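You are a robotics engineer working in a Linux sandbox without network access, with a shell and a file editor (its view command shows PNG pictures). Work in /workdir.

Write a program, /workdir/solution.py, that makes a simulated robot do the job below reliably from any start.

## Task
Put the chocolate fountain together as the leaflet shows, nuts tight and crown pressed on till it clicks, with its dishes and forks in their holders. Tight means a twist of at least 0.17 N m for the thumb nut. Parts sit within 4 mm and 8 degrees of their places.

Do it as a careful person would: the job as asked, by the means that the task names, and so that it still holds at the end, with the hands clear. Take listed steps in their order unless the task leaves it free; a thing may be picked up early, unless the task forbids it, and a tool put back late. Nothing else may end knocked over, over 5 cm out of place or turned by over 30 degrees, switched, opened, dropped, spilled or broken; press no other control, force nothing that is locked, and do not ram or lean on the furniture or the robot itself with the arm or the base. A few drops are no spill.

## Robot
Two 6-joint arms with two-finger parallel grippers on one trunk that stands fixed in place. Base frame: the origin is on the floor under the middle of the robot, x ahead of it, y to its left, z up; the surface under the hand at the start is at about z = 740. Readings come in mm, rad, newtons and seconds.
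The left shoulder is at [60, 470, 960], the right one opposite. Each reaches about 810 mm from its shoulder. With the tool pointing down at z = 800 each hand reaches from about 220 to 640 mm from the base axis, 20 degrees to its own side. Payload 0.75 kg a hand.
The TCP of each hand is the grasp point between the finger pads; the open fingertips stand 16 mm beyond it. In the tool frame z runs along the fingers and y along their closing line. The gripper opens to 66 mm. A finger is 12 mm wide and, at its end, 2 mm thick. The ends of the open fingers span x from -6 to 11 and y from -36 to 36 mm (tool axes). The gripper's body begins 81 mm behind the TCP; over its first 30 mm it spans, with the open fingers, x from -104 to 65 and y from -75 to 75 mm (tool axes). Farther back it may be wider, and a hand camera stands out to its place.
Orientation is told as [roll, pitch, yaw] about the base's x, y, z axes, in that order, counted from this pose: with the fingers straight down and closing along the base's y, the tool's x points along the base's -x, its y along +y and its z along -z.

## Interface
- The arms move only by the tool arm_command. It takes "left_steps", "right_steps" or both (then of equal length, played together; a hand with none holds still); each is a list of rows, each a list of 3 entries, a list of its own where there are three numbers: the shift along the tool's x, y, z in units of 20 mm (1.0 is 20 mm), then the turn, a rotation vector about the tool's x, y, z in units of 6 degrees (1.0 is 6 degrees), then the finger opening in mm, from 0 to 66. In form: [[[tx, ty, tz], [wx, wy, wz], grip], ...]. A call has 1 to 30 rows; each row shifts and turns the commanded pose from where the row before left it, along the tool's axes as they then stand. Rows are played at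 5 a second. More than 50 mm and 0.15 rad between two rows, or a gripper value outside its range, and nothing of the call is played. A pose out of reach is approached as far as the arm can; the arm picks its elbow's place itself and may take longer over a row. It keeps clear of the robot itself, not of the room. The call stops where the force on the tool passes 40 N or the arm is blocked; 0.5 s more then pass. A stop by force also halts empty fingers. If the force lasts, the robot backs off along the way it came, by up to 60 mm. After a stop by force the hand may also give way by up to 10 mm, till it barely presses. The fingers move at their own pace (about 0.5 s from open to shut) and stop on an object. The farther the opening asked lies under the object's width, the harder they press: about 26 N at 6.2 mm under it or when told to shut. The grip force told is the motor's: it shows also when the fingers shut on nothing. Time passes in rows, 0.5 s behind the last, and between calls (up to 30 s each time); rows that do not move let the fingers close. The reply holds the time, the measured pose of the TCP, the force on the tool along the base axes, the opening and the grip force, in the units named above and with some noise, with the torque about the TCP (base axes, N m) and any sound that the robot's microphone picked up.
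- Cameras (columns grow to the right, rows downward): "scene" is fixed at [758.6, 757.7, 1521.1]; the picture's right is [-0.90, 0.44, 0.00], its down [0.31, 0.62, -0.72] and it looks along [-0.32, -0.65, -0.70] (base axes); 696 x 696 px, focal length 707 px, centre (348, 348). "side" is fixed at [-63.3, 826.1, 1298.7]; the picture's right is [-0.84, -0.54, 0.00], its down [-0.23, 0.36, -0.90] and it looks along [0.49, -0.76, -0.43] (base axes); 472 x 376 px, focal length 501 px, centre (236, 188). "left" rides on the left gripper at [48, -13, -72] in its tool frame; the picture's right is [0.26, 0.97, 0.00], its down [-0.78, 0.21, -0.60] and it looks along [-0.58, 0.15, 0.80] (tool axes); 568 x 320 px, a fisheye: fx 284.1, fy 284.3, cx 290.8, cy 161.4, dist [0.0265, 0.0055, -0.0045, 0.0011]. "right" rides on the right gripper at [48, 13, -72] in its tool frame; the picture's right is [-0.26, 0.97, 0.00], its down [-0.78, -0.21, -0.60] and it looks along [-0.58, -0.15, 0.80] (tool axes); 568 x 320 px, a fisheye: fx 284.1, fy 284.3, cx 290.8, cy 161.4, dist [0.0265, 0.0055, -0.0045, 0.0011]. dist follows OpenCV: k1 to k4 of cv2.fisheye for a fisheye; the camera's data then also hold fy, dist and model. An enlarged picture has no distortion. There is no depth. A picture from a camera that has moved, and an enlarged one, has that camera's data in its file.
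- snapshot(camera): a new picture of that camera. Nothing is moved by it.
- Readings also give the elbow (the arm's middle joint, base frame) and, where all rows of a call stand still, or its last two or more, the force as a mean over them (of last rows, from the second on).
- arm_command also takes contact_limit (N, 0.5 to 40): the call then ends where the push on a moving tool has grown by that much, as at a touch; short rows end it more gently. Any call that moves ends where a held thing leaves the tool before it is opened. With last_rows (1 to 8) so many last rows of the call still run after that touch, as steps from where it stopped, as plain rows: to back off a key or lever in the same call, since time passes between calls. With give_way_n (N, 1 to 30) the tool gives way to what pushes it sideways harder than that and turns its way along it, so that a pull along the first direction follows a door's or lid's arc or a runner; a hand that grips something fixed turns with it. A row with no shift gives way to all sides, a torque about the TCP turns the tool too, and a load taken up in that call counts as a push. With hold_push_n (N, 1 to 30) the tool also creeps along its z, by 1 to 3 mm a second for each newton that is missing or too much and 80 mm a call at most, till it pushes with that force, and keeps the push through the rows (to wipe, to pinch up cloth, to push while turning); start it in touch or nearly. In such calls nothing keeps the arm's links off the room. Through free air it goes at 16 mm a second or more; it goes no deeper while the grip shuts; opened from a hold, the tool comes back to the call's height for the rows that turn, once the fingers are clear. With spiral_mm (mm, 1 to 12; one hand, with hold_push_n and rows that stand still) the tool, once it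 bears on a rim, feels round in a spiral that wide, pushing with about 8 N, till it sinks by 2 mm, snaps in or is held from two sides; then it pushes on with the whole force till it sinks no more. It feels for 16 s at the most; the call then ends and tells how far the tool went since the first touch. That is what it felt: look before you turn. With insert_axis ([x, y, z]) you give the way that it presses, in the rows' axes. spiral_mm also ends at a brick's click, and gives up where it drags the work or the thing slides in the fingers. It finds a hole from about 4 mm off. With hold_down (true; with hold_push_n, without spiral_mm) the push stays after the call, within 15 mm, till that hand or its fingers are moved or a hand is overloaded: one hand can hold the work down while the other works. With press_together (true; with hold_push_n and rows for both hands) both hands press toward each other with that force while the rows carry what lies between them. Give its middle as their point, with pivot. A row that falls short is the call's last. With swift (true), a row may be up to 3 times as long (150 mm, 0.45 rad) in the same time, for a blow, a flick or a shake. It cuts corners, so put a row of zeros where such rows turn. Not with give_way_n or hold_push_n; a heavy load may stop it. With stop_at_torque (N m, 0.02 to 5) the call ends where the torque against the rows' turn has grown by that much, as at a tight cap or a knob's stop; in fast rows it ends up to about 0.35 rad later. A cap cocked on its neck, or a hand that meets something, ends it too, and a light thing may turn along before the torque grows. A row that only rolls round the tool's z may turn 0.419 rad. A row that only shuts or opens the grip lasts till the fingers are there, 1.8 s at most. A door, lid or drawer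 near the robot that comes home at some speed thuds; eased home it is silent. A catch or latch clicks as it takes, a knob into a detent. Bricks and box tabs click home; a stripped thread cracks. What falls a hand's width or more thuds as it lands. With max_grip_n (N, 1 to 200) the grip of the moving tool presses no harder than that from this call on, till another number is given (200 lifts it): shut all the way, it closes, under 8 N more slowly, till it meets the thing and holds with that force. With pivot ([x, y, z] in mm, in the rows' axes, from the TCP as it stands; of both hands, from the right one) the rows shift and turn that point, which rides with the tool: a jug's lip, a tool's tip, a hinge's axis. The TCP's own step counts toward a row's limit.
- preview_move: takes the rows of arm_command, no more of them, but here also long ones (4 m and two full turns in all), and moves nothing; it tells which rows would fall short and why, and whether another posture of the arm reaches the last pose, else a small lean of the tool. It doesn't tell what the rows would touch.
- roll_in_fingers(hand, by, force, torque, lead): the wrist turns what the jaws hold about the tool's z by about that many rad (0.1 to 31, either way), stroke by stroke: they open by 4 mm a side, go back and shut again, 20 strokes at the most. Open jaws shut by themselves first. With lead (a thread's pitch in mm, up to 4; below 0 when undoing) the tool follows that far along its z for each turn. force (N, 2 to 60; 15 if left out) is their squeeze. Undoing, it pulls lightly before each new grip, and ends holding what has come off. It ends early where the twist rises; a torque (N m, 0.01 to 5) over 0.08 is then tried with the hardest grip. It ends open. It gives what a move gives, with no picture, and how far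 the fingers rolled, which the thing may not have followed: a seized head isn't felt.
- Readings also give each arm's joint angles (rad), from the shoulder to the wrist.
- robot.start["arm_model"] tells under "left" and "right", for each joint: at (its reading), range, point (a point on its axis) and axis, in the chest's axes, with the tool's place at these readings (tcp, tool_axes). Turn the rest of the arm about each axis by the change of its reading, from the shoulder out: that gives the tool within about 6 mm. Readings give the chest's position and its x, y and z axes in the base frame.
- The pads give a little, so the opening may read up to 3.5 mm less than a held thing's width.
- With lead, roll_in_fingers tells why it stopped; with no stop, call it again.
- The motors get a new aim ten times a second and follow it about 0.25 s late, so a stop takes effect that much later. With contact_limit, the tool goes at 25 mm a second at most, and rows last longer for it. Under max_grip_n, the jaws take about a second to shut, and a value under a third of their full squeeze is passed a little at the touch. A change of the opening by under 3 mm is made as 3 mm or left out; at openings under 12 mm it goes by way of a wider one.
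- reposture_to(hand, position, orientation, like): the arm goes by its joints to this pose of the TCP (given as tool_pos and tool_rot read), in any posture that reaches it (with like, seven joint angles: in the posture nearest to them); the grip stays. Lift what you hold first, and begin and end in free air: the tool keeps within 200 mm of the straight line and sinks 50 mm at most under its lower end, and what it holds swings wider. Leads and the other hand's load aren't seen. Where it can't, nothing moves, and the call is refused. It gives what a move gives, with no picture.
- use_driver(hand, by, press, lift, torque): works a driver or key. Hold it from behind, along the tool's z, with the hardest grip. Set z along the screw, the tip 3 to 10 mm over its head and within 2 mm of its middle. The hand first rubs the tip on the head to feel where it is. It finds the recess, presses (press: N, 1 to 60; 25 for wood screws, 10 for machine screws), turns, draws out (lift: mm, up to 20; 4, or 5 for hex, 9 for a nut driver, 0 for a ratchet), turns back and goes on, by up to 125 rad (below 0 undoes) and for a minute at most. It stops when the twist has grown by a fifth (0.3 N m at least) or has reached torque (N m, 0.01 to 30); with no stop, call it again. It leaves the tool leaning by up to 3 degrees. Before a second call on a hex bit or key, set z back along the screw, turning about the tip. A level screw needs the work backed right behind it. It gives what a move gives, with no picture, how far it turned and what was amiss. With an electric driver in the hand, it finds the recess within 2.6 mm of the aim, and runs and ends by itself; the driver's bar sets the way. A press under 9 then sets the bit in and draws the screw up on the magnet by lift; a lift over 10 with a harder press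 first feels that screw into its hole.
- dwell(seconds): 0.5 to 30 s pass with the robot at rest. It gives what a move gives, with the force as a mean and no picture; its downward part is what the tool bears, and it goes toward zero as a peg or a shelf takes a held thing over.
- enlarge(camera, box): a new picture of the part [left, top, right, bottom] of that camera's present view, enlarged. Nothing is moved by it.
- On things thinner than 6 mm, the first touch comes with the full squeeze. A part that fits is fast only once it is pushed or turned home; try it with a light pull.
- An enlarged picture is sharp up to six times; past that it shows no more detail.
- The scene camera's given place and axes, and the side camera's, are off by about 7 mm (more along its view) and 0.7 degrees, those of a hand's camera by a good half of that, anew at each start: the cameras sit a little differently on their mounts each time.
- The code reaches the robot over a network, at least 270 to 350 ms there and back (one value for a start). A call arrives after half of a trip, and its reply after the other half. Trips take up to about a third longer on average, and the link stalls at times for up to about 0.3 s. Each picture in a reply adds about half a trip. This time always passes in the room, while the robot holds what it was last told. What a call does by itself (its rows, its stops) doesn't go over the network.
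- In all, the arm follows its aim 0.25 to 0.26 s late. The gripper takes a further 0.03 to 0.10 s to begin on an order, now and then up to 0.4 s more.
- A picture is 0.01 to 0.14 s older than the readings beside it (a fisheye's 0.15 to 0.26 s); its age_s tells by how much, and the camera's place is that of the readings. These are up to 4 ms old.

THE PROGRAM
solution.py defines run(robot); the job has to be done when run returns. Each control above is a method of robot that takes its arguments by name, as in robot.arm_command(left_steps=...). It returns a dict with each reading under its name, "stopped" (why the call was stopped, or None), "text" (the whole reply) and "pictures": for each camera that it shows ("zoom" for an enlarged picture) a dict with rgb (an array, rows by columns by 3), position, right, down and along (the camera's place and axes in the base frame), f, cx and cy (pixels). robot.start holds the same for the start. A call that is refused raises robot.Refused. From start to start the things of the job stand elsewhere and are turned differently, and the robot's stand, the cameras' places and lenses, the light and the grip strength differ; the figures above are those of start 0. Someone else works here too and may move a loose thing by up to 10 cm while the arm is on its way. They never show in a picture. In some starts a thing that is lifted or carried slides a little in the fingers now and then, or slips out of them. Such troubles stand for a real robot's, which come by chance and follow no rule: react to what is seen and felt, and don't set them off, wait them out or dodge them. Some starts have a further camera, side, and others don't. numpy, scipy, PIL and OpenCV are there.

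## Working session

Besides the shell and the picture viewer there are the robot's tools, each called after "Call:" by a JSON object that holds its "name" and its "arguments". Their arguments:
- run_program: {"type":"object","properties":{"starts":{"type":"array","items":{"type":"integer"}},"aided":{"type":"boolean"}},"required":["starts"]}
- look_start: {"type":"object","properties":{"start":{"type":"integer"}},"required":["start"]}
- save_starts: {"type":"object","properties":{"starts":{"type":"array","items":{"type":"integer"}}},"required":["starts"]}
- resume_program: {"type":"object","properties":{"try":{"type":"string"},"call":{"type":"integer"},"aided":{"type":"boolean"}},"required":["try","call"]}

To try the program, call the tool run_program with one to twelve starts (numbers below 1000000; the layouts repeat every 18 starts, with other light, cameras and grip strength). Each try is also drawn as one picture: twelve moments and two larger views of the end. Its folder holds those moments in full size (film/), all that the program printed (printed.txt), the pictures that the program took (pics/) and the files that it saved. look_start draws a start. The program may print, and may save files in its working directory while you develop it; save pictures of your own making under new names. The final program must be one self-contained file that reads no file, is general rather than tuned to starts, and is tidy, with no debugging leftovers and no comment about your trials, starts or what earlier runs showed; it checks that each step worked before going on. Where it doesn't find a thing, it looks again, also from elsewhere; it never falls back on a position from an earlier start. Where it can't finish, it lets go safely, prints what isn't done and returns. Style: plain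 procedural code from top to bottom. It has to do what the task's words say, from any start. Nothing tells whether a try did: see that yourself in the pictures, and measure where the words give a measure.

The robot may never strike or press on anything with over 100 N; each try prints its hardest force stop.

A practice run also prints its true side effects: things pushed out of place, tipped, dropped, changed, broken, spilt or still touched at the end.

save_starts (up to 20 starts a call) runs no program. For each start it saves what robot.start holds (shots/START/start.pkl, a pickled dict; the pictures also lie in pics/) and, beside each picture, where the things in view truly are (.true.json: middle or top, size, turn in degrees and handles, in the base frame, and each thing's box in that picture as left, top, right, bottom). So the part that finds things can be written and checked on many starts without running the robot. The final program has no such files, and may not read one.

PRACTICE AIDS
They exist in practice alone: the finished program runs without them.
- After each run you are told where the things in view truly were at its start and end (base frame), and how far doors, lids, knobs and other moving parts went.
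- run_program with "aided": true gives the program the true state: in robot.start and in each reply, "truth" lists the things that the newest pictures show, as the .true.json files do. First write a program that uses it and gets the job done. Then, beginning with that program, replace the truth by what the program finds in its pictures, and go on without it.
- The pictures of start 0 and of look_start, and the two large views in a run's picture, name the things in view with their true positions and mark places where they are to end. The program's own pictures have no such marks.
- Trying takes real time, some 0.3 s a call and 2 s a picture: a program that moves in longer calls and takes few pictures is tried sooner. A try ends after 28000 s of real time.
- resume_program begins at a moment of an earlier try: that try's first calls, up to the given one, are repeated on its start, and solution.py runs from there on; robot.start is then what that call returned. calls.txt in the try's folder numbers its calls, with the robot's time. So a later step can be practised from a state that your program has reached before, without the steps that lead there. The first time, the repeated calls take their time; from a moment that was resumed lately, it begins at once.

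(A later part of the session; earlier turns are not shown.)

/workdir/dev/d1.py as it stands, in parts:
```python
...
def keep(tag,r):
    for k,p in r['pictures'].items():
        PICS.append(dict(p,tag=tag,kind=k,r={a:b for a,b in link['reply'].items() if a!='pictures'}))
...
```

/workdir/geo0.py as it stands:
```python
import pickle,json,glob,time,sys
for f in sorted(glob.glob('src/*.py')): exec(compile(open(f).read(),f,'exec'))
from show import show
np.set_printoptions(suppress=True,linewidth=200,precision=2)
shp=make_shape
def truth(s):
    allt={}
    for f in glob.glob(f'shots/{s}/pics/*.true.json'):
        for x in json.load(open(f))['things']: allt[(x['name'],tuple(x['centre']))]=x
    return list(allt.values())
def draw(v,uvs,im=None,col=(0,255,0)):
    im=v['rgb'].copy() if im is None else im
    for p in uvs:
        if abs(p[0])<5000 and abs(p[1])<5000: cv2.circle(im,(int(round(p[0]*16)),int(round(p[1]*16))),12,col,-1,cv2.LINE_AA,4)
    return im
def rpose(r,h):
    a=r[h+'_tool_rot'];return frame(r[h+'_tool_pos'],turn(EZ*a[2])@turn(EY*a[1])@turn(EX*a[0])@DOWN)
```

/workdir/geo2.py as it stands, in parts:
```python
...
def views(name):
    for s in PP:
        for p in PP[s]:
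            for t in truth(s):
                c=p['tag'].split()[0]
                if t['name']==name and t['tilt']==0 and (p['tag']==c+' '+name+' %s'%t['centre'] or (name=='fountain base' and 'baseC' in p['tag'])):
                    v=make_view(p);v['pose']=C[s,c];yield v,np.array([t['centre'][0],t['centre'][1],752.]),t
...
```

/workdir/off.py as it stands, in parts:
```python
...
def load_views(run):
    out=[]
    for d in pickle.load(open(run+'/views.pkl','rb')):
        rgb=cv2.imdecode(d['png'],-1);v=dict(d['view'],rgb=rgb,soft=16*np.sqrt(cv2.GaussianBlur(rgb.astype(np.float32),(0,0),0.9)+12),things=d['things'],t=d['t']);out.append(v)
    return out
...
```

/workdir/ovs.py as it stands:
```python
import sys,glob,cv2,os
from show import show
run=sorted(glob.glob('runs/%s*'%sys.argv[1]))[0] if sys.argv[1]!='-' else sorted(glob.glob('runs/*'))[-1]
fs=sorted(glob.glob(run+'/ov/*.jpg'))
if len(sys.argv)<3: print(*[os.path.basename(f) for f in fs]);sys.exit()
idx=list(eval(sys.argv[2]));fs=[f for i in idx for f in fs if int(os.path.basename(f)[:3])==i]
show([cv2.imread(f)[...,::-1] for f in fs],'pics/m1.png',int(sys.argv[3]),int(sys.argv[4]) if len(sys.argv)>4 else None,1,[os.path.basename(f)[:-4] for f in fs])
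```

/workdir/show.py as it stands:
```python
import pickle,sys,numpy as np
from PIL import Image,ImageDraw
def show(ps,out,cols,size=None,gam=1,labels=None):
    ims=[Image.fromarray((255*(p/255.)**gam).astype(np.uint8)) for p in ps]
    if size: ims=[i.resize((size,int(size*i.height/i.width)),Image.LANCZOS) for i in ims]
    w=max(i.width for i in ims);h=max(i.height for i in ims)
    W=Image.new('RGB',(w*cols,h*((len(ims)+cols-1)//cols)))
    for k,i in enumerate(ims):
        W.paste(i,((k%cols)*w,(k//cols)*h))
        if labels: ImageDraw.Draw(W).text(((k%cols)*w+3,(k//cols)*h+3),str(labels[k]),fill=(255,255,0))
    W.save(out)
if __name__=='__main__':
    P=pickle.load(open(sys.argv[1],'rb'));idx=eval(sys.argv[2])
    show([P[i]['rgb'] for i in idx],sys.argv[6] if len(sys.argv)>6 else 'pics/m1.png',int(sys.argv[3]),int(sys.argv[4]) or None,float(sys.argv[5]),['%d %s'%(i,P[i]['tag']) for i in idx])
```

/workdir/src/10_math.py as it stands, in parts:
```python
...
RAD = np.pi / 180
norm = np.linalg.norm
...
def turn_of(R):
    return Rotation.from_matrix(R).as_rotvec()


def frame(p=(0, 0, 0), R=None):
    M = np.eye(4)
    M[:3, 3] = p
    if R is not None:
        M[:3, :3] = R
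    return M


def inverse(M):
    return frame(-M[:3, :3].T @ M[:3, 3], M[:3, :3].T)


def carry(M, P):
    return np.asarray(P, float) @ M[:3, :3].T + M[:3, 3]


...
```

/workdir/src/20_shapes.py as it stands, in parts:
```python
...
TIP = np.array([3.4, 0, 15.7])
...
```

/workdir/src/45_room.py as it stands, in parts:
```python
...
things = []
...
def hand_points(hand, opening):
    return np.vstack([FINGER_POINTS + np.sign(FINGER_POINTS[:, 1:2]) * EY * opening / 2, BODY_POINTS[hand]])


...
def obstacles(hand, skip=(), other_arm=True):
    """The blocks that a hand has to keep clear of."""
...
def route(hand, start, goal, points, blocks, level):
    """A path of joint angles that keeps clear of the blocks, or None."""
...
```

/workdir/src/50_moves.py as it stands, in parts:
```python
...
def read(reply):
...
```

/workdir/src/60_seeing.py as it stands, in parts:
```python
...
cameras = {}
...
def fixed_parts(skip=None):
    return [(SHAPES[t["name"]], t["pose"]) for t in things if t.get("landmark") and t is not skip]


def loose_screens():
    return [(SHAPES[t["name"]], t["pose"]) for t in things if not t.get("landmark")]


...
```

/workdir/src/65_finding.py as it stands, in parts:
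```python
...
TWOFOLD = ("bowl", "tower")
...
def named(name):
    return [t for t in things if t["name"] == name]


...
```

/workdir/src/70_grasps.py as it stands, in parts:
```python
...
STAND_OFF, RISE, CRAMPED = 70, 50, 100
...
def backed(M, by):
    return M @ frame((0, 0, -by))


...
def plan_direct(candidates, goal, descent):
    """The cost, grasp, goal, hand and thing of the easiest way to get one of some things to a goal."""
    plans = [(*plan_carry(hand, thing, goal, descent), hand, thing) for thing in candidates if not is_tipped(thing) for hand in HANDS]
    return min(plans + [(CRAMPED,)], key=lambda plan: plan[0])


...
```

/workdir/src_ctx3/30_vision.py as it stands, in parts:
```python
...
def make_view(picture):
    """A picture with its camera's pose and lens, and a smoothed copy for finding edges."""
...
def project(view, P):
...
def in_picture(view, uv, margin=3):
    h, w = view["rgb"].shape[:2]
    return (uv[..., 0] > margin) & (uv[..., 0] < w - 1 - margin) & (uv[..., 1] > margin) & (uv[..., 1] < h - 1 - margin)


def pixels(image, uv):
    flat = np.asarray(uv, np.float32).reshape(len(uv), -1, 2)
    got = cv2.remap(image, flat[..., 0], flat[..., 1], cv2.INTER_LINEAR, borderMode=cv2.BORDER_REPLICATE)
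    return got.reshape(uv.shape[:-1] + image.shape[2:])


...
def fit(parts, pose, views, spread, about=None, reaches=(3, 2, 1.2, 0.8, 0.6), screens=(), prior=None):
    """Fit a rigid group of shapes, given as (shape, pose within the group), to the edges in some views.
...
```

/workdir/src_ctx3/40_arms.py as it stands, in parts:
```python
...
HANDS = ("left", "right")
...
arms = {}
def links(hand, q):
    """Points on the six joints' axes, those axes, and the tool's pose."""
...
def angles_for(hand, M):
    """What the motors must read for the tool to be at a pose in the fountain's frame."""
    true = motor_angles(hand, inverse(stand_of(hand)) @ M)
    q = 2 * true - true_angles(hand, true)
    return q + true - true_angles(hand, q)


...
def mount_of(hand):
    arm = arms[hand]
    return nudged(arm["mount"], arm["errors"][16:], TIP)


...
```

View /workdir/runs/037_start26/film.png

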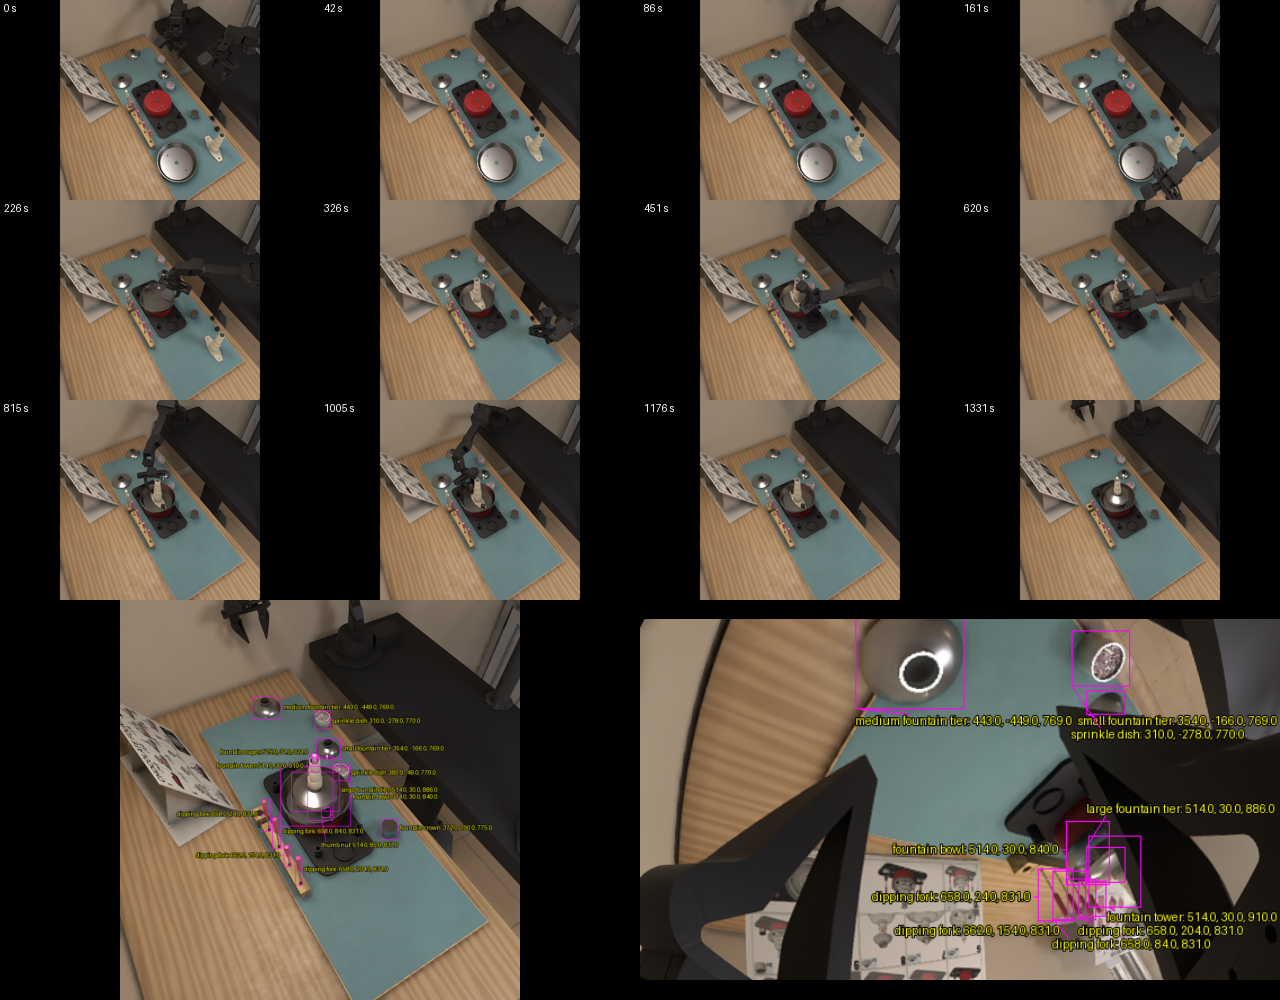

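```bash
cd /workdir && cat > t27.py <<'E'
exec(open('off.py').read())
def cp(p):
    a,t,c,n,_,*more=pickle.load(open(p,'rb'));arms.update(a);things[:]=t;cameras.update(c);return more
cp('runs/037_start26/cp_trouble.pkl')
q=arms['right']['q'];pts,_,M=links('right',q);print(q,'\n',pts[2:4],'\n',M)
P=carry(M,hand_points('right',62));print(P.min(0),P.max(0))
cp('runs/037_start26/cp_05.pkl')
t=named('medium tier')[0];goal=frame(carry(named('tower')[0]['pose'],(0,0,80.2)))
plan=plan_direct([t],goal,122);g=plan[1];q=angles_for('right',backed(t['pose']@g,STAND_OFF))
path=route('right',arms['right']['q'],q,hand_points('right',66),obstacles('right'),False)
for q in path: pts,_,M=links('right',q);P=carry(M,hand_points('right',62));print(q,pts[2],pts[3],M[:3,3],P.min(0))
print('39')
cp('runs/037_start39/cp_03.pkl')
t=named('auger')[0];goal=frame(carry(named('tower')[0]['pose'],(0,0,2.7)))
plan=plan_direct([t],goal,182);g=plan[1];q=angles_for('right',backed(t['pose']@g,STAND_OFF))
path=route('right',arms['right']['q'],q,hand_points('right',66),obstacles('right'),False)
for q in path: pts,_,M=links('right',q);P=carry(M,hand_points('right',62));print(q,pts[2],pts[3],M[:3,3],P.min(0),P.max(0))
E
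python3 t27.py; sed -n 630,640p runs/037_start39/calls.txt
```

```text
[-0.31  0.14  1.69  0.33  1.52 -1.25] 
 [[ 156.95 -500.83 1248.49]
 [ 433.32 -588.7  1171.3 ]] 
 [[  -0.64   -0.76   -0.09  415.3 ]
 [  -0.73    0.57    0.37 -515.1 ]
 [  -0.23    0.3    -0.93  986.8 ]
 [   0.      0.      0.      1.  ]]
[ 351.31 -625.99  960.46] [ 519.62 -460.94 1204.19]
[-0.26 -0.4   1.83  0.03  1.5  -0.1 ] [   1.04 -454.5  1259.76] [ 288.71 -530.12 1299.61] [ 328.7  -534.24 1104.26] [ 248.37 -610.29 1086.94]
[-0.26 -0.35  1.82  0.06  1.51 -0.21] [  15.62 -458.06 1262.43] [ 304.06 -535.66 1291.45] [ 338.13 -532.81 1094.95] [ 259.18 -610.6  1077.35]
[-0.27 -0.3   1.81  0.09  1.51 -0.31] [  30.26 -461.82 1264.34] [ 319.08 -541.3  1282.49] [ 347.28 -531.42 1085.3 ] [ 269.21 -612.64 1067.19]
[-0.27 -0.25  1.79  0.11  1.51 -0.42] [  44.94 -465.76 1265.5 ] [ 333.73 -547.03 1272.76] [ 356.13 -530.05 1075.3 ] [ 278.3  -616.5  1056.51]
[-0.28 -0.2   1.78  0.14  1.51 -0.52] [  59.6  -469.88 1265.9 ] [ 347.98 -552.83 1262.26] [ 364.67 -528.71 1064.98] [ 287.77 -619.6  1045.34]
[-0.29 -0.15  1.77  0.17  1.51 -0.62] [  74.21 -474.18 1265.54] [ 361.8  -558.69 1251.01] [ 372.9  -527.39 1054.34] [ 297.57 -621.94 1033.73]
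[-0.29 -0.1   1.75  0.19  1.52 -0.73] [  88.74 -478.63 1264.42] [ 375.15 -564.59 1239.02] [ 380.79 -526.09 1043.4 ] [ 307.65 -623.5  1021.74]
[-0.3  -0.05  1.74  0.22  1.52 -0.83] [ 103.15 -483.22 1262.55] [ 387.98 -570.5  1226.3 ] [ 388.35 -524.79 1032.16] [ 317.97 -624.3  1009.41]
[-0.3   0.    1.73  0.25  1.52 -0.94] [ 117.4  -487.95 1259.93] [ 400.28 -576.42 1212.89] [ 395.56 -523.5  1020.64] [ 328.44 -624.35  996.82]
[-0.31  0.05  1.71  0.28  1.52 -1.04] [ 131.45 -492.8  1256.56] [ 412.01 -582.31 1198.79] [ 402.41 -522.21 1008.85] [ 339.   -623.68  984.01]
[-0.31  0.1   1.7   0.3   1.52 -1.15] [ 145.28 -497.75 1252.46] [ 423.13 -588.17 1184.03] [ 408.89 -520.91  996.8 ] [ 346.62 -625.97  971.03]
[-0.32  0.15  1.69  0.33  1.53 -1.25] [ 158.83 -502.79 1247.63] [ 433.62 -593.97 1168.63] [ 414.99 -519.61  984.5 ] [ 351.71 -631.35  957.96]
[-0.33  0.2   1.67  0.36  1.53 -1.35] [ 172.09 -507.91 1242.09] [ 443.44 -599.68 1152.63] [ 420.71 -518.28  971.97] [ 356.88 -636.33  944.82]
[-0.33  0.25  1.66  0.39  1.53 -1.46] [ 185.01 -513.08 1235.85] [ 452.58 -605.29 1136.04] [ 426.04 -516.93  959.22] [ 362.07 -640.91  931.68]
[-0.34  0.3   1.65  0.41  1.53 -1.56] [ 197.56 -518.3  1228.92] [ 461.01 -610.79 1118.91] [ 430.96 -515.56  946.25] [ 367.25 -645.11  918.57]
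[-0.34  0.35  1.63  0.44  1.53 -1.67] [ 209.72 -523.53 1221.33] [ 468.69 -616.13 1101.25] [ 435.48 -514.14  933.09] [ 372.37 -648.93  905.53]
[-0.35  0.4   1.62  0.47  1.54 -1.77] [ 221.45 -528.78 1213.09] [ 475.62 -621.31 1083.09] [ 439.57 -512.69  919.75] [ 377.39 -652.39  892.59]
[-0.35  0.45  1.6   0.49  1.54 -1.87] [ 232.73 -534.01 1204.22] [ 481.77 -626.31 1064.49] [ 443.24 -511.18  906.24] [ 382.26 -655.5   879.78]
[-0.36  0.5   1.59  0.52  1.54 -1.98] [ 243.52 -539.22 1194.74] [ 487.11 -631.09 1045.46] [ 446.48 -509.63  892.57] [ 386.94 -658.3   867.11]
[-0.37  0.55  1.58  0.55  1.54 -2.08] [ 253.81 -544.37 1184.68] [ 491.64 -635.64 1026.05] [ 449.29 -508.    878.75] [ 391.38 -664.09  854.6 ]
[-0.37  0.6   1.56  0.58  1.55 -2.19] [ 263.56 -549.46 1174.06] [ 495.34 -639.94 1006.28] [ 451.64 -506.31  864.81] [ 395.57 -669.89  842.25]
[-0.38  0.65  1.55  0.6   1.55 -2.29] [ 272.75 -554.47 1162.92] [ 498.2  -643.97  986.21] [ 453.55 -504.54  850.76] [ 397.75 -675.07  830.07]
[-0.38  0.7   1.54  0.63  1.55 -2.39] [ 281.37 -559.37 1151.27] [ 500.19 -647.71  965.87] [ 455.   -502.69  836.61] [ 398.22 -679.63  818.05]
39
[-0.22 -0.39  1.82  0.07  1.46 -0.09] [   3.71 -457.53 1260.42] [ 293.87 -521.8  1302.1 ] [ 345.87 -519.03 1109.57] [ 261.27 -598.02 1090.82] [ 428.76 -442.96 1329.93]
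[-0.19 -0.34  1.8   0.15  1.42 -0.18] [  18.1  -462.03 1262.91] [ 311.11 -517.76 1296.04] [ 367.86 -498.94 1105.77] [ 281.11 -584.59 1085.33] [ 445.16 -431.45 1326.26]
[-0.16 -0.29  1.78  0.23  1.37 -0.28] [  32.79 -465.67 1264.66] [ 328.16 -512.71 1289.21] [ 388.67 -477.97 1102.36] [ 298.18 -572.6  1080.42] [ 464.89 -416.64 1322.  ]
[-0.13 -0.24  1.75  0.3   1.33 -0.37] [  47.72 -468.42 1265.65] [ 344.94 -506.66 1281.6 ] [ 408.34 -456.35 1099.31] [ 313.36 -559.46 1076.11] [ 482.33 -401.35 1317.04]
[-0.1  -0.19  1.73  0.38  1.29 -0.46] [  62.8  -470.28 1265.89] [ 361.38 -499.61 1273.23] [ 426.88 -434.29 1096.53] [ 327.63 -544.45 1072.36] [ 497.66 -386.54 1311.29]
[-0.07 -0.14  1.71  0.46  1.25 -0.55] [  77.97 -471.22 1265.37] [ 377.37 -491.6  1264.09] [ 444.37 -411.97 1093.94] [ 341.96 -527.88 1069.12] [ 511.08 -369.81 1304.65]
[-0.04 -0.09  1.69  0.54  1.21 -0.64] [  93.14 -471.26 1264.1 ] [ 392.86 -482.63 1254.2 ] [ 460.85 -389.58 1091.42] [ 356.24 -519.45 1066.27] [ 522.81 -352.19 1297.07]
[-0.01 -0.04  1.67  0.61  1.17 -0.74] [ 108.23 -470.38 1262.07] [ 407.75 -472.76 1243.57] [ 476.4  -367.27 1088.85] [ 370.32 -509.81 1063.71] [ 533.05 -333.42 1288.48]
[ 0.02  0.01  1.65  0.69  1.13 -0.83] [ 123.16 -468.61 1259.31] [ 421.96 -462.01 1232.21] [ 491.08 -345.16 1086.09] [ 384.07 -498.94 1061.26] [ 542.42 -312.2  1278.84]
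[ 0.05  0.06  1.63  0.77  1.09 -0.92] [ 137.86 -465.94 1255.8 ] [ 435.43 -450.43 1220.13] [ 504.94 -323.37 1083.  ] [ 397.37 -486.98 1058.76] [ 551.15 -291.32 1268.15]
[ 0.08  0.11  1.61  0.85  1.05 -1.01] [ 152.26 -462.41 1251.56] [ 448.08 -438.08 1207.34] [ 518.05 -302.   1079.42] [ 409.93 -474.05 1056.02] [ 562.78 -270.82 1256.41]
[ 0.11  0.16  1.59  0.93  1.01 -1.1 ] [ 166.27 -458.04 1246.6 ] [ 459.85 -425.   1193.88] [ 530.45 -281.1  1075.18] [ 420.47 -460.29 1052.83] [ 575.7  -250.72 1244.21]
[ 0.14  0.21  1.57  1.    0.97 -1.2 ] [ 179.82 -452.86 1240.93] [ 470.66 -411.26 1179.75] [ 542.15 -260.74 1070.14] [ 430.7  -445.82 1048.99] [ 587.48 -231.04 1237.5 ]
[ 0.17  0.26  1.54  1.08  0.93 -1.29] [ 192.86 -446.91 1234.57] [ 480.47 -396.92 1164.98] [ 553.18 -240.96 1064.13] [ 440.51 -430.77 1044.3 ] [ 598.16 -211.8  1229.34]
[ 0.2   0.31  1.52  1.16  0.89 -1.38] [ 205.31 -440.23 1227.53] [ 489.21 -382.06 1149.58] [ 563.51 -221.77 1057.02] [ 449.8  -415.27 1037.21] [ 607.79 -193.01 1219.71]
[ 0.23  0.36  1.5   1.24  0.85 -1.47] [ 217.11 -432.87 1219.83] [ 496.84 -366.75 1133.59] [ 573.14 -203.21 1048.67] [ 458.47 -399.41 1024.2 ] [ 616.39 -174.7  1208.61]
[ 0.26  0.41  1.48  1.31  0.81 -1.57] [ 228.2  -424.88 1211.49] [ 503.32 -351.07 1117.03] [ 582.   -185.27 1038.95] [ 466.42 -383.32 1010.48] [ 623.97 -156.88 1196.07]
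[ 0.29  0.46  1.46  1.39  0.77 -1.66] [ 238.53 -416.32 1202.53] [ 508.6  -335.11 1099.93] [ 590.05 -167.96 1027.75] [ 473.55 -367.07  995.95] [ 630.55 -139.57 1182.13]
[ 0.32  0.51  1.44  1.47  0.73 -1.75] [ 248.05 -407.24 1192.97] [ 512.66 -318.94 1082.31] [ 597.19 -151.3  1015.01] [ 478.49 -350.78  980.55] [ 636.34 -122.8  1166.83]
[ 0.35  0.56  1.42  1.55  0.69 -1.84] [ 256.72 -397.72 1182.83] [ 515.46 -302.66 1064.21] [ 603.35 -135.28 1000.64] [ 481.79 -334.52  963.7 ] [ 641.03 -106.62 1151.2 ]
[ 0.38  0.61  1.4   1.63  0.65 -1.93] [ 264.49 -387.82 1172.14] [ 517.   -286.35 1045.65] [ 608.41 -119.92  984.6 ] [ 483.77 -318.37  945.71] [ 644.86  -91.05 1134.64]
[ 0.41  0.66  1.38  1.7   0.61 -2.03] [ 271.34 -377.61 1160.93] [ 517.27 -270.11 1026.68] [ 612.25 -105.23  966.9 ] [ 484.43 -302.41  926.77] [ 648.72  -76.14 1116.83]
[ 0.44  0.71  1.36  1.78  0.57 -2.12] [ 277.24 -367.17 1149.23] [ 516.24 -254.03 1007.32] [614.77 -91.25 947.52] [ 483.73 -286.7   906.88] [ 651.22  -61.96 1097.8 ]
630 1190.7 s enlarge
631 1191.3 s enlarge
632 1192.3 s enlarge
633 1192.9 s enlarge
634 1195.3 s enlarge
635 1195.9 s enlarge
636 1202.2 s arm_command
637 1205.6 s arm_command
638 1206.8 s reposture_to
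639 1207.2 s enlarge
640 1207.8 s enlarge
```

```bash
cd /workdir && python3 - <<'E'
import cv2,glob
from show import show
fs=['runs/037_start26/pics/000_scene.png','runs/037_start26/pics/000_side.png','runs/037_start39/pics/000_scene.png','runs/037_start39/pics/000_side.png']
print(glob.glob('runs/037_start26/pics/*')[:10])
show([cv2.imread(f)[...,::-1] for f in fs],'pics/m1.png',2,600,0.7,fs)
E
```

```text
['runs/037_start26/pics/669_zoom.json', 'runs/037_start26/pics/106_zoom.png', 'runs/037_start26/pics/122_zoom.png', 'runs/037_start26/pics/681_zoom.json', 'runs/037_start26/pics/705_zoom.png', 'runs/037_start26/pics/176_zoom.json', 'runs/037_start26/pics/050_zoom.json', 'runs/037_start26/pics/703_zoom.png', 'runs/037_start26/pics/696_zoom.json', 'runs/037_start26/pics/651_zoom.png']
```

View /workdir/pics/m1.png

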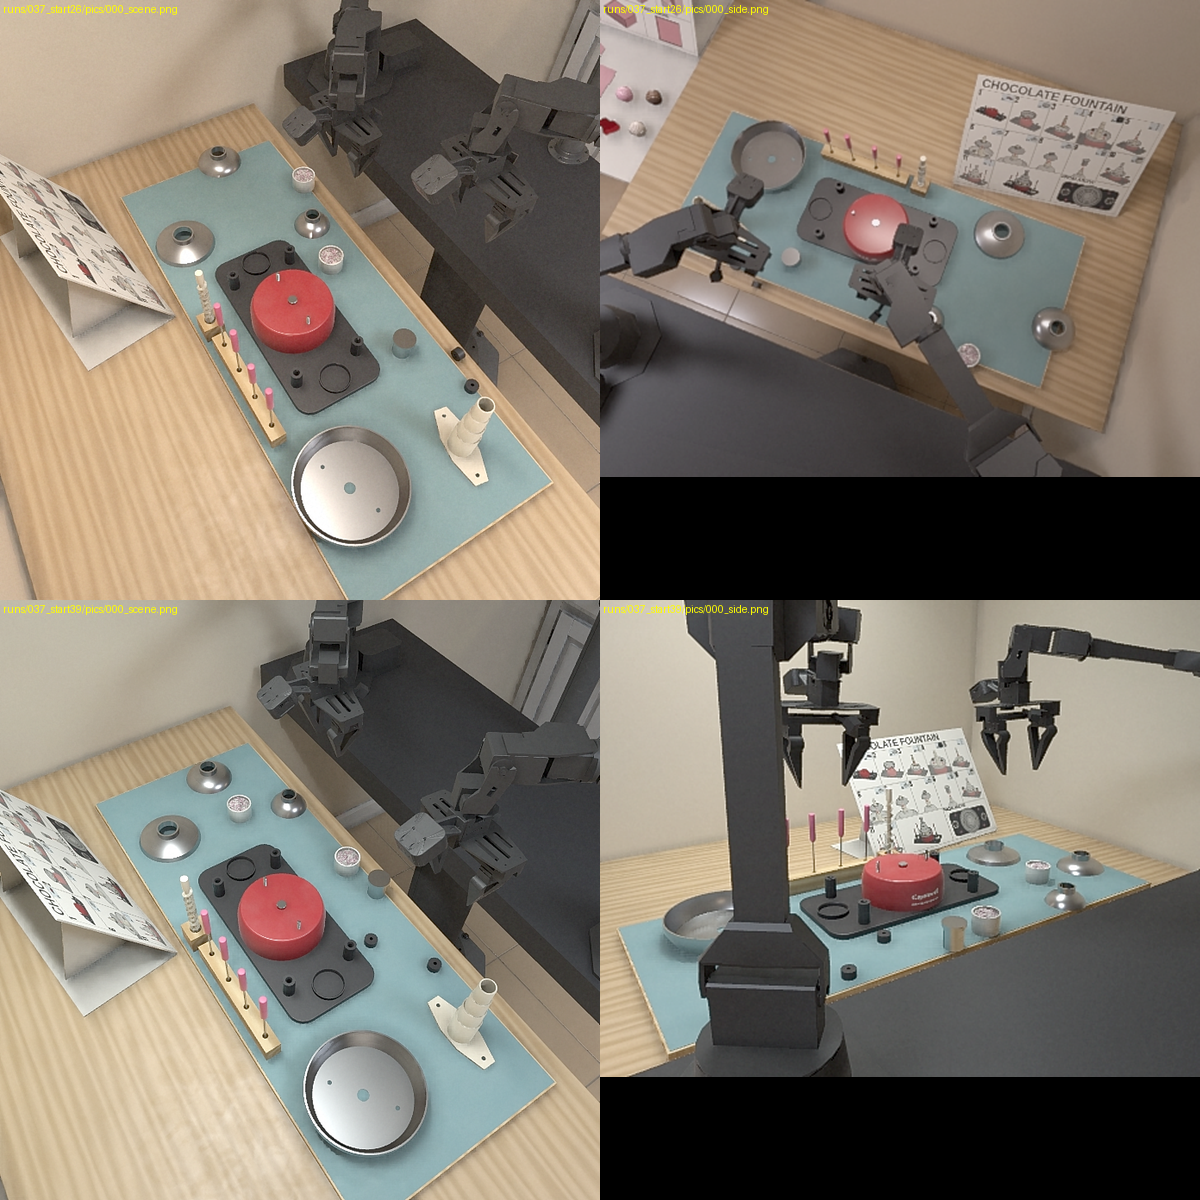

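```bash
cd /workdir && cat > t28.py <<'E'
exec(open('off.py').read())
ims=[]
for s in range(18):
    st=pickle.load(open(f'shots/{s}/start.pkl','rb'))
    T=truth(s);B=np.array([x['centre'] for x in T if x['name']=='fountain base'][0],float)
    best=None
    for name in ('scene','side'):
        v=make_view(st['pictures'][name])
        X,Y=np.meshgrid(np.arange(150,1000,5.),np.arange(-400,-800,-2.5))
        P=np.dstack([X,Y,X*0+740]);uv=project(v,P);ok=in_picture(v,uv)
        im=pixels(v['rgb'],uv)*ok[...,None]
        if best is None or ok.mean()>best[0]+.2: best=(ok.mean(),im)
    im=np.ascontiguousarray(best[1].astype(np.uint8))
    for y in (-600,-650,-700): im[int((-400-y)/2.5),::4]=(255,0,0)
    im[int((-400-B[1]+489)/2.5),::4]=(0,0,255)
    ims.append(im)
show(ims,'pics/m1.png',6,230,0.7,[str(s) for s in range(18)])
E
python3 t28.py
```

```text
(no output)
```

View /workdir/pics/m1.png

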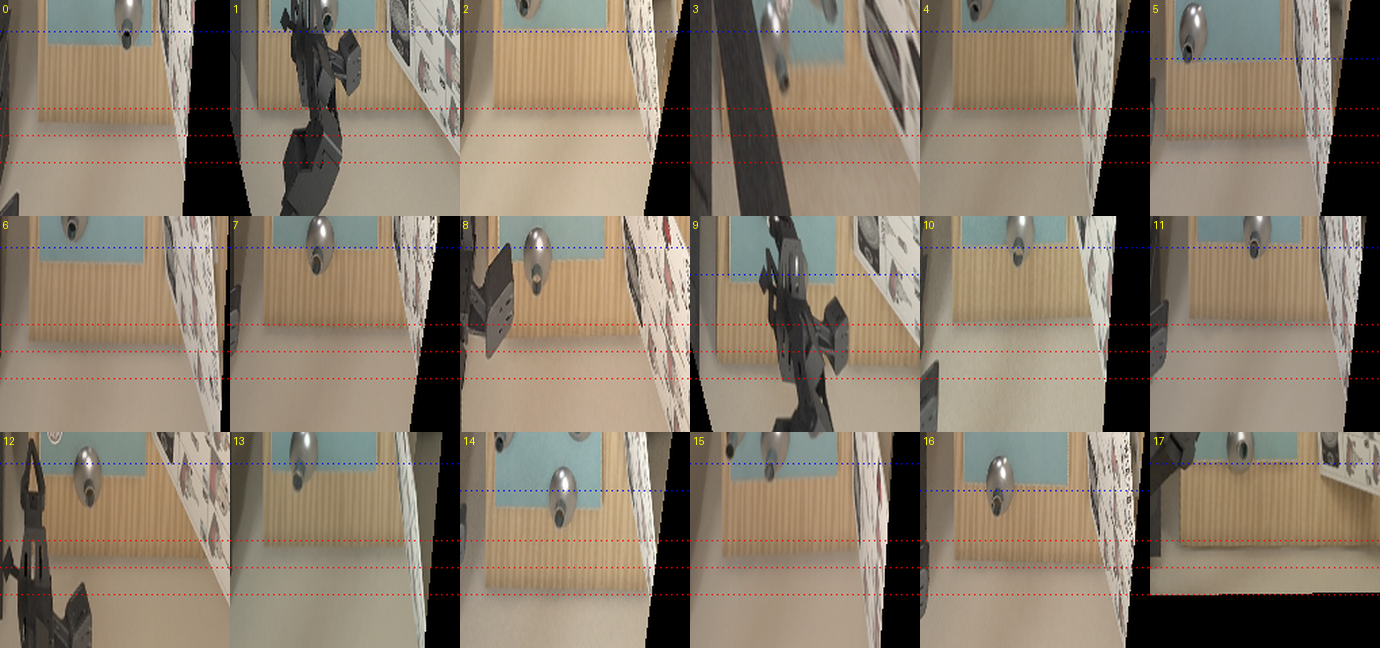

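```bash
cd /workdir
f() { echo "== $1"; sed -n "$2p" runs/037_start$1/printed.txt | grep -v "TEXT \['stops so" | cut -c1-125; }; f 58 383,436
```

```text
== 58
[1647] PLAN fork left relay 2.7 [163.34 103.49   0.  ] [ -64. -124.   12.]
[1647] lean fork scene o236 0.88 n185 [162.62 102.52   0.11] lean [-0.03 -0.01] yaw -3.69
[1647] lean fork side o237 0.88 n185 [162.62 102.52   0.11] lean [-0.03 -0.01] yaw -3.69
[1686] close fork left o238 0.77 n103 [161.76  99.88  -0.04] lean [-0.39  0.22] yaw -3.80
[1689] close fork left o239 0.90 n109 [159.84  99.89   0.19] lean [0.24 0.32] yaw -3.59
[1698] miss [1.27 0.31 1.46] width 10.7
[1702] held fork left o240 0.87 n96 [161.33 100.19  54.51] lean [-0.3   0.55] yaw -3.72
[1702] swing fork scene o241 0.92 n151 [163.85 101.91  54.43] lean [-0.32  0.48] yaw -3.72
[1702] swing fork side o242 0.92 n151 [163.85 101.91  54.43] lean [-0.32  0.48] yaw -3.72
[1714] held fork left o243 0.78 n96 [ -65.75 -121.23   62.81] lean [ 0.04 -0.44] yaw -35.16
[1714] swing fork scene o244 0.60 n63 [ -61.87 -120.26   62.46] lean [-0.12 -0.35] yaw -35.16
[1714] measure fork scene o245 0.22 n53 [ -64.45 -121.02   62.24] lean [ 0.04 -0.37] yaw -35.16
[1714]   scene fails left 0.2228958661824674 89
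[1714] measure fork side o247 0.36 n44 [ -65.15 -121.18   63.6 ] lean [-0.25 -0.6 ] yaw -35.16
[1714] MEASURED fork [-1.94  2.97 51.04] [-0.02 -0.47] True
[1721] swing fork scene o248 0.36 n52 [ -58.6  -124.16   56.79] lean [-0.9   0.81] yaw -35.08
[1721] measure fork scene o249 0.17 n47 [ -64.08 -123.98   57.56] lean [ 0.28 -0.13] yaw -35.08
[1721]   scene fails left 0.21685030194211602 92
[1721] measure fork side o251 0.40 n48 [ -62.46 -123.14   58.25] lean [-0.31 -0.23] yaw -35.08
[1721] MEASURED fork [-0.45  0.32 45.57] [ 0.1  -0.02] True
[1727] peck aim [0. 0.] hover [-0.45  0.32 45.57] got [ 3.38 -2.59 41.58] [ 1.6 -3.3  2.9]
[1731] peck aim [0. 0.] hover [-0.19 -0.25 44.28] got [ 4.24 -2.05 41.46] [ 2.3 -2.8  0.7]
[1738] peck aim [0. 0.] hover [ 0.7  -0.05 45.4 ] got [ 5.22 -3.98 41.23] [ 2.2 -3.5  5.7]
[1740] held fork left o252 0.84 n95 [ -64.13 -121.34   69.  ] lean [-0.5  -0.53] yaw -35.08
[1740] swing fork scene o253 0.30 n55 [ -57.85 -122.65   68.38] lean [-2.13  0.79] yaw -35.08
[1749] swing fork side o254 0.65 n58 [-133.17  223.11  110.22] lean [2.41 1.85] yaw 34.85
[1757] held fork left o255 0.90 n92 [ -66.46 -121.31   62.31] lean [0.38 0.02] yaw -35.29
[1757] swing fork scene o256 0.22 n49 [ -58.76 -124.45   62.15] lean [-1.87  1.87] yaw -35.26
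[1757] measure fork scene o257 0.23 n48 [ -65.79 -121.76   62.33] lean [0.36 0.12] yaw -35.29
[1757]   scene fails left 0.2082112358001602 65
[1757] measure fork side o259 0.38 n46 [ -65.15 -120.79   62.65] lean [0.38 0.01] yaw -35.29
[1757] MEASURED fork [-2.43  2.61 50.29] [0.42 0.04] True
[1764] swing fork scene o260 0.21 n42 [ -50.57 -134.9    55.04] lean [-5.43  4.18] yaw -35.00
[1764] measure fork scene o261 0.20 n40 [ -64.16 -123.48   54.03] lean [-0.08 -0.21] yaw -35.02
[1764]   scene fails left 0.20755425260836224 77
[1764] measure fork side o263 0.37 n48 [ -63.65 -122.8    53.67] lean [ 0.05 -0.27] yaw -35.02
[1764] MEASURED fork [-0.52  0.58 42.1 ] [ 0.03 -0.3 ] True
[1772] peck aim [0. 0.] hover [ 0.23  0.02 45.69] got [ 2.77 -2.77 41.78] [-1.6  3.3  1. ]
[1779] peck aim [0. 0.] hover [ 0.38  0.05 45.67] got [ 3.93 -3.8  41.4 ] [ 3.3 -5.6  5.3]
[1783] peck aim [0. 0.] hover [ 0.2   1.18 44.38] got [ 4.13 -1.94 41.38] [-0.3  2.   3.1]
[1785] held fork left o264 0.77 n92 [ -66.82 -119.12   63.2 ] lean [-0.33 -1.33] yaw -34.90
[1785] swing fork scene o265 0.22 n48 [ -61.13 -123.44   62.94] lean [-2.48  0.43] yaw -34.91
[1794] swing fork side o266 0.41 n53 [-134.39  224.83  108.69] lean [1.66 1.06] yaw 39.78
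[1799] swing fork scene o267 0.42 n160 [-175.58   98.1   106.8 ] lean [ 3.15 -2.02] yaw -24.96
[1799] swing fork side o268 0.42 n160 [-175.58   98.1   106.8 ] lean [ 3.15 -2.02] yaw -24.96
[1813] held fork left o269 0.79 n93 [ -63.26 -122.97   66.25] lean [0.   0.07] yaw -34.72
[1813] swing fork scene o270 0.30 n47 [ -53.48 -126.44   65.11] lean [-3.04  2.5 ] yaw -34.66
[1813] measure fork scene o271 0.25 n46 [ -62.98 -124.     67.  ] lean [-0.12  0.02] yaw -34.72
[1813] measure fork side o273 0.51 n48 [ -62.74 -122.51   65.44] lean [0.63 0.4 ] yaw -34.73
[1813] MEASURED fork [ 2.09  0.99 53.94] [ 0.27 -0.12] True
[1818] swing fork scene o274 0.37 n43 [ -58.52 -123.03   55.38] lean [-1.39  0.71] yaw -35.10
[1818] measure fork scene o275 0.23 n43 [ -62.86 -122.77   55.94] lean [-0.08 -0.26] yaw -35.11
[1818]   scene fails left 0.20449238960672034 64
[1818] MEASURED fork [ 0.59  1.56 44.91] [0.75 0.13] True
```

```bash
cd /workdir && python3 ovs.py 037_start58 "[241,242,243,244,245,246,247,248,250,251,254,255]" 4 340; grep -n "cam \|^\[.*BASE" runs/037_start58/printed.txt | awk 'NR<9' | cut -c1-150
```

```text
2:[80] BASE 0.74 1171 [-0.01 -0.    0.  ] lean [0. 0.] yaw -0.01
19:[176] BASE 0.79 794 [0.03 0.02 0.  ] lean [0. 0.] yaw -0.00
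39:[254] BASE 0.80 835 [0.04 0.01 0.  ] lean [0. 0.] yaw 0.00
145:[654] BASE 0.15 828 [-0.54  1.29 -0.  ] lean [-0. -0.] yaw -0.25
146:[654] BASE 0.79 839 [-10.69  11.26   0.  ] lean [0. 0.] yaw 3.55
150:[654] BASE 0.78 855 [ 0.05  0.   -0.  ] lean [0. 0.] yaw 0.00
255:[1107] BASE 0.77 852 [-1.17 -5.02  0.  ] lean [-0.  0.] yaw 0.12
259:[1107] BASE 0.79 837 [-0.02 -0.    0.  ] lean [0. 0.] yaw -0.01
```

View /workdir/pics/m1.png

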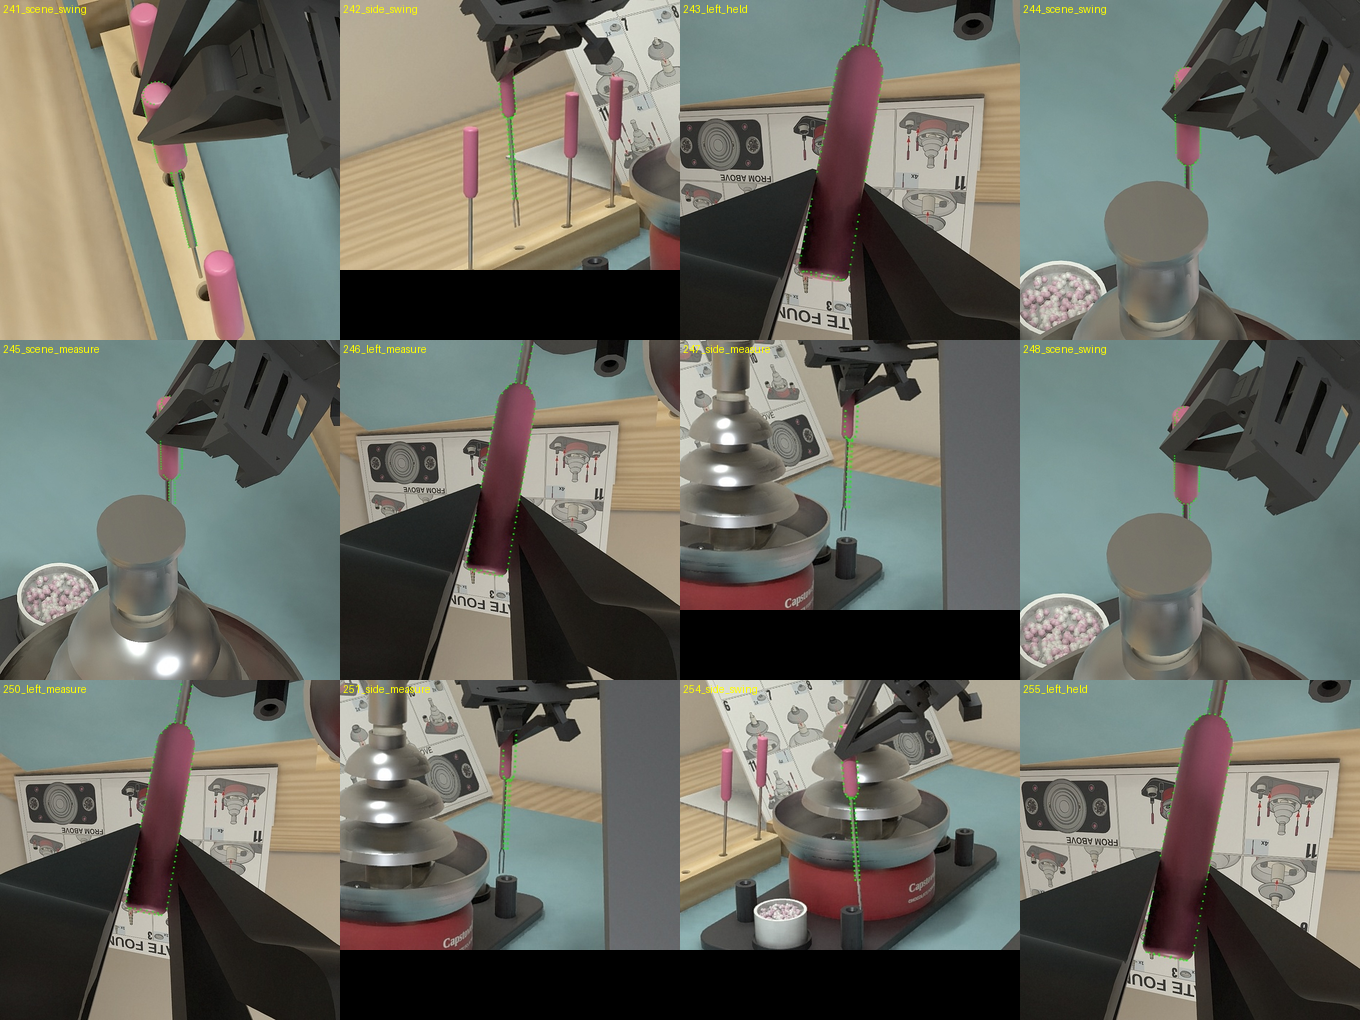

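```bash
cd /workdir && cat > t29.py <<'E'
exec(open('off.py').read())
def cp(p):
    a,t,c,n,_,*more=pickle.load(open(p,'rb'));arms.update(a);things[:]=t;cameras.update(c);return more
for run in sys.argv[1:]:
    print(run)
    V=load_views('runs/'+run);cp('runs/%s/cp_cal.pkl'%run)
    for h in HANDS: print(h,arms[h]['errors'][:3],arms[h]['errors'][3:6]/RAD,arms[h]['errors'][6:12]/RAD,arms[h]['errors'][12:16]*1000,arms[h]['errors'][16:19])
    last=-99
    for v in V:
        if v['name'] in HANDS and v['t']>last+25:
            things[:]=[{'name':n,'pose':p,'landmark':n in('base','rack') or (n in TWOFOLD and norm(p[:2,3])<3 and p[2,3]<75)} for n,p in v['things']]
            b=fit(fixed_parts(),np.eye(4),[v],[4]*3+[.012]*3,np.array([0,0,60.]),(6,4,3,2,1.2,.8),loose_screens())
            if b['found']>.6 and b['count']>150:
                c=carry(v['pose']@inverse(mount_of(v['name'])),TIP);last=v['t']
                print(v['name'],'%4.0f %.2f %3d'%(v['t'],b['found'],b['count']),np.round(c),carry(b['pose'],c)-c,turn_of(b['pose'][:3,:3])/RAD)
E
python3 t29.py 037_start58 037_start97
```

```text
bash:  6909 Killed                     python3 t29.py 037_start58 037_start97
```

```bash
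cd /workdir && cat >> off.py <<'E'
def iter_views(run,keep=lambda d:True):
    for d in pickle.load(open('runs/'+run+'/views.pkl','rb')):
        if keep(d):
            rgb=cv2.imdecode(d['png'],-1);yield dict(d['view'],rgb=rgb,soft=16*np.sqrt(cv2.GaussianBlur(rgb.astype(np.float32),(0,0),0.9)+12),things=d['things'],t=d['t'])
def cp(p):
    a,t,c,n,_,*more=pickle.load(open('runs/'+p+'.pkl','rb'));arms.update(a);things[:]=t;cameras.update(c);return more
def set_things(v): things[:]=[{'name':n,'pose':p,'landmark':n in('base','rack') or (n in TWOFOLD and norm(p[:2,3])<3 and p[2,3]<75)} for n,p in v['things']]
E
cat > t29.py <<'E'
exec(open('off.py').read())
for run in sys.argv[1:]:
    print(run)
    cp('%s/cp_cal'%run)
    for h in HANDS: print(h,arms[h]['errors'][:3],arms[h]['errors'][3:6]/RAD,arms[h]['errors'][6:12]/RAD,arms[h]['errors'][12:16]*1000,arms[h]['errors'][16:19])
    last=-99
    for v in iter_views(run,lambda d:d['name'] in HANDS and d['t']>last+35):
            set_things(v)
            b=fit(fixed_parts(),np.eye(4),[v],[4]*3+[.012]*3,np.array([0,0,60.]),(6,4,3,2,1.2,.8),loose_screens())
            if b['found']>.6 and b['count']>150:
                c=carry(v['pose']@inverse(mount_of(v['name'])),TIP);last=v['t']
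                print(v['name'],'%4.0f %.2f %3d'%(v['t'],b['found'],b['count']),np.round(c),carry(b['pose'],c)-c,turn_of(b['pose'][:3,:3])/RAD)
E
python3 t29.py 037_start58 037_start97; free -g | head -2
```

```text
037_start58
left [12.04 31.63  0.16] [-0.21  0.07  0.56] [ 0.31  0.06 -0.09 -4.12  1.44  2.7 ] [-0.19 -0.2  -0.06  0.61] [0.22 0.11 0.  ]
right [ 1.   23.71 -1.47] [0.13 0.07 0.19] [ 0.13  0.02 -0.13 -0.96  0.39 -0.11] [-0.17 -0.27 -0.29  0.59] [ 0.07 -0.04  0.03]
left   22 0.79 638 [-41. 129. 271.] [-0.38 -3.49 -0.71] [ 1.43 -0.19  0.4 ]
right   57 0.77 669 [ -47. -128.  270.] [ 0.52 -1.97  0.58] [-0.2  -0.49 -0.15]
left  159 0.75 167 [-80.  44.  96.] [-0.94 -1.13  0.51] [-0.17 -0.06  0.06]
left  207 0.86 240 [-115.  301.  191.] [-0.28  0.76 -1.21] [0.52 0.24 0.01]
left  245 0.78 241 [ -9.  46. 265.] [ 0.28 -0.9  -0.28] [ 0.1  0.3 -0. ]
left  291 0.87 185 [  1.  52. 115.] [-0.6  -1.25 -0.13] [ 0.2  -0.05  0.03]
right  710 0.87 178 [ -1. -54. 113.] [-1.37  0.24  0.33] [-0.04  0.04  0.13]
right 1256 0.79 209 [-54. -13. 184.] [-0.89  0.53  0.19] [-0.1   0.1  -0.11]
right 1326 0.76 155 [-23. -41. 226.] [-1.56  0.4   0.84] [-0.07  0.24 -0.02]
left 1550 0.83 164 [-169.    4.   67.] [-3.24 -2.21  0.35] [-0.39  0.01  0.21]
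right 1616 0.69 161 [   0. -150.   57.] [-1.26  0.21  0.11] [-0.04 -0.04  0.03]
037_start97
left [-6.29 25.77 -0.86] [-0.19  0.07  0.15] [ 0.01 -0.12  0.03  1.46  0.03  2.41] [ 0.19  0.09 -1.31  0.89] [-0.15 -0.02 -0.02]
right [ 0.44 29.24 -1.04] [-0.02 -0.09 -0.14] [ 0.18  0.07 -0.07 -0.19  1.2   2.42] [-0.07 -0.17 -0.73 -0.34] [ 0.15 -0.19  0.  ]
left   28 0.78 597 [-108.  197.  227.] [ 1.03 -1.16 -1.03] [ 0.33 -0.16  0.45]
right   65 0.79 639 [-107. -192.  230.] [-1.31 -1.01  1.56] [-0.08 -0.08  0.05]
left  149 0.74 189 [-64.  66.  91.] [1.43 0.47 0.45] [-0.26  0.22  0.16]
left  216 0.80 345 [  4.  -3. 220.] [ 2.31  0.63 -0.51] [ 0.18 -0.1   0.04]
left  269 0.86 167 [ -1.  54. 108.] [ 1.27  0.41 -0.55] [-0.09 -0.15  0.17]
right  685 0.84 212 [  0. -49. 119.] [-2.42  0.32  0.2 ] [-0.04 -0.1  -0.23]
right 1276 0.70 202 [-12. -49. 189.] [-2.3   0.33 -0.01] [ 0.01 -0.13 -0.22]
right 1365 0.75 152 [  2.   4. 308.] [-2.35  0.7   0.06] [-0.13 -0.02  0.17]
left 1596 0.71 161 [  1. 152.  52.] [-1.47 -0.24 -0.55] [ 0.06 -0.01  0.04]
right 1660 0.64 252 [   1. -149.   59.] [-1.21 -0.25 -0.23] [0.06 0.09 0.16]
right 1722 0.63 239 [  -2. -153.   65.] [-1.62  0.02 -0.35] [-0.05  0.01  0.21]
right 1758 0.65 156 [  -2. -153.   50.] [-1.27 -0.22 -0.01] [ 0.06 -0.09  0.06]
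right 1939 0.82 169 [  67. -121.  195.] [-1.91 -0.99  0.18] [-0.25  0.39  0.04]
               total        used        free      shared  buff/cache   available
Mem:               3           0           3           0           0           3
```

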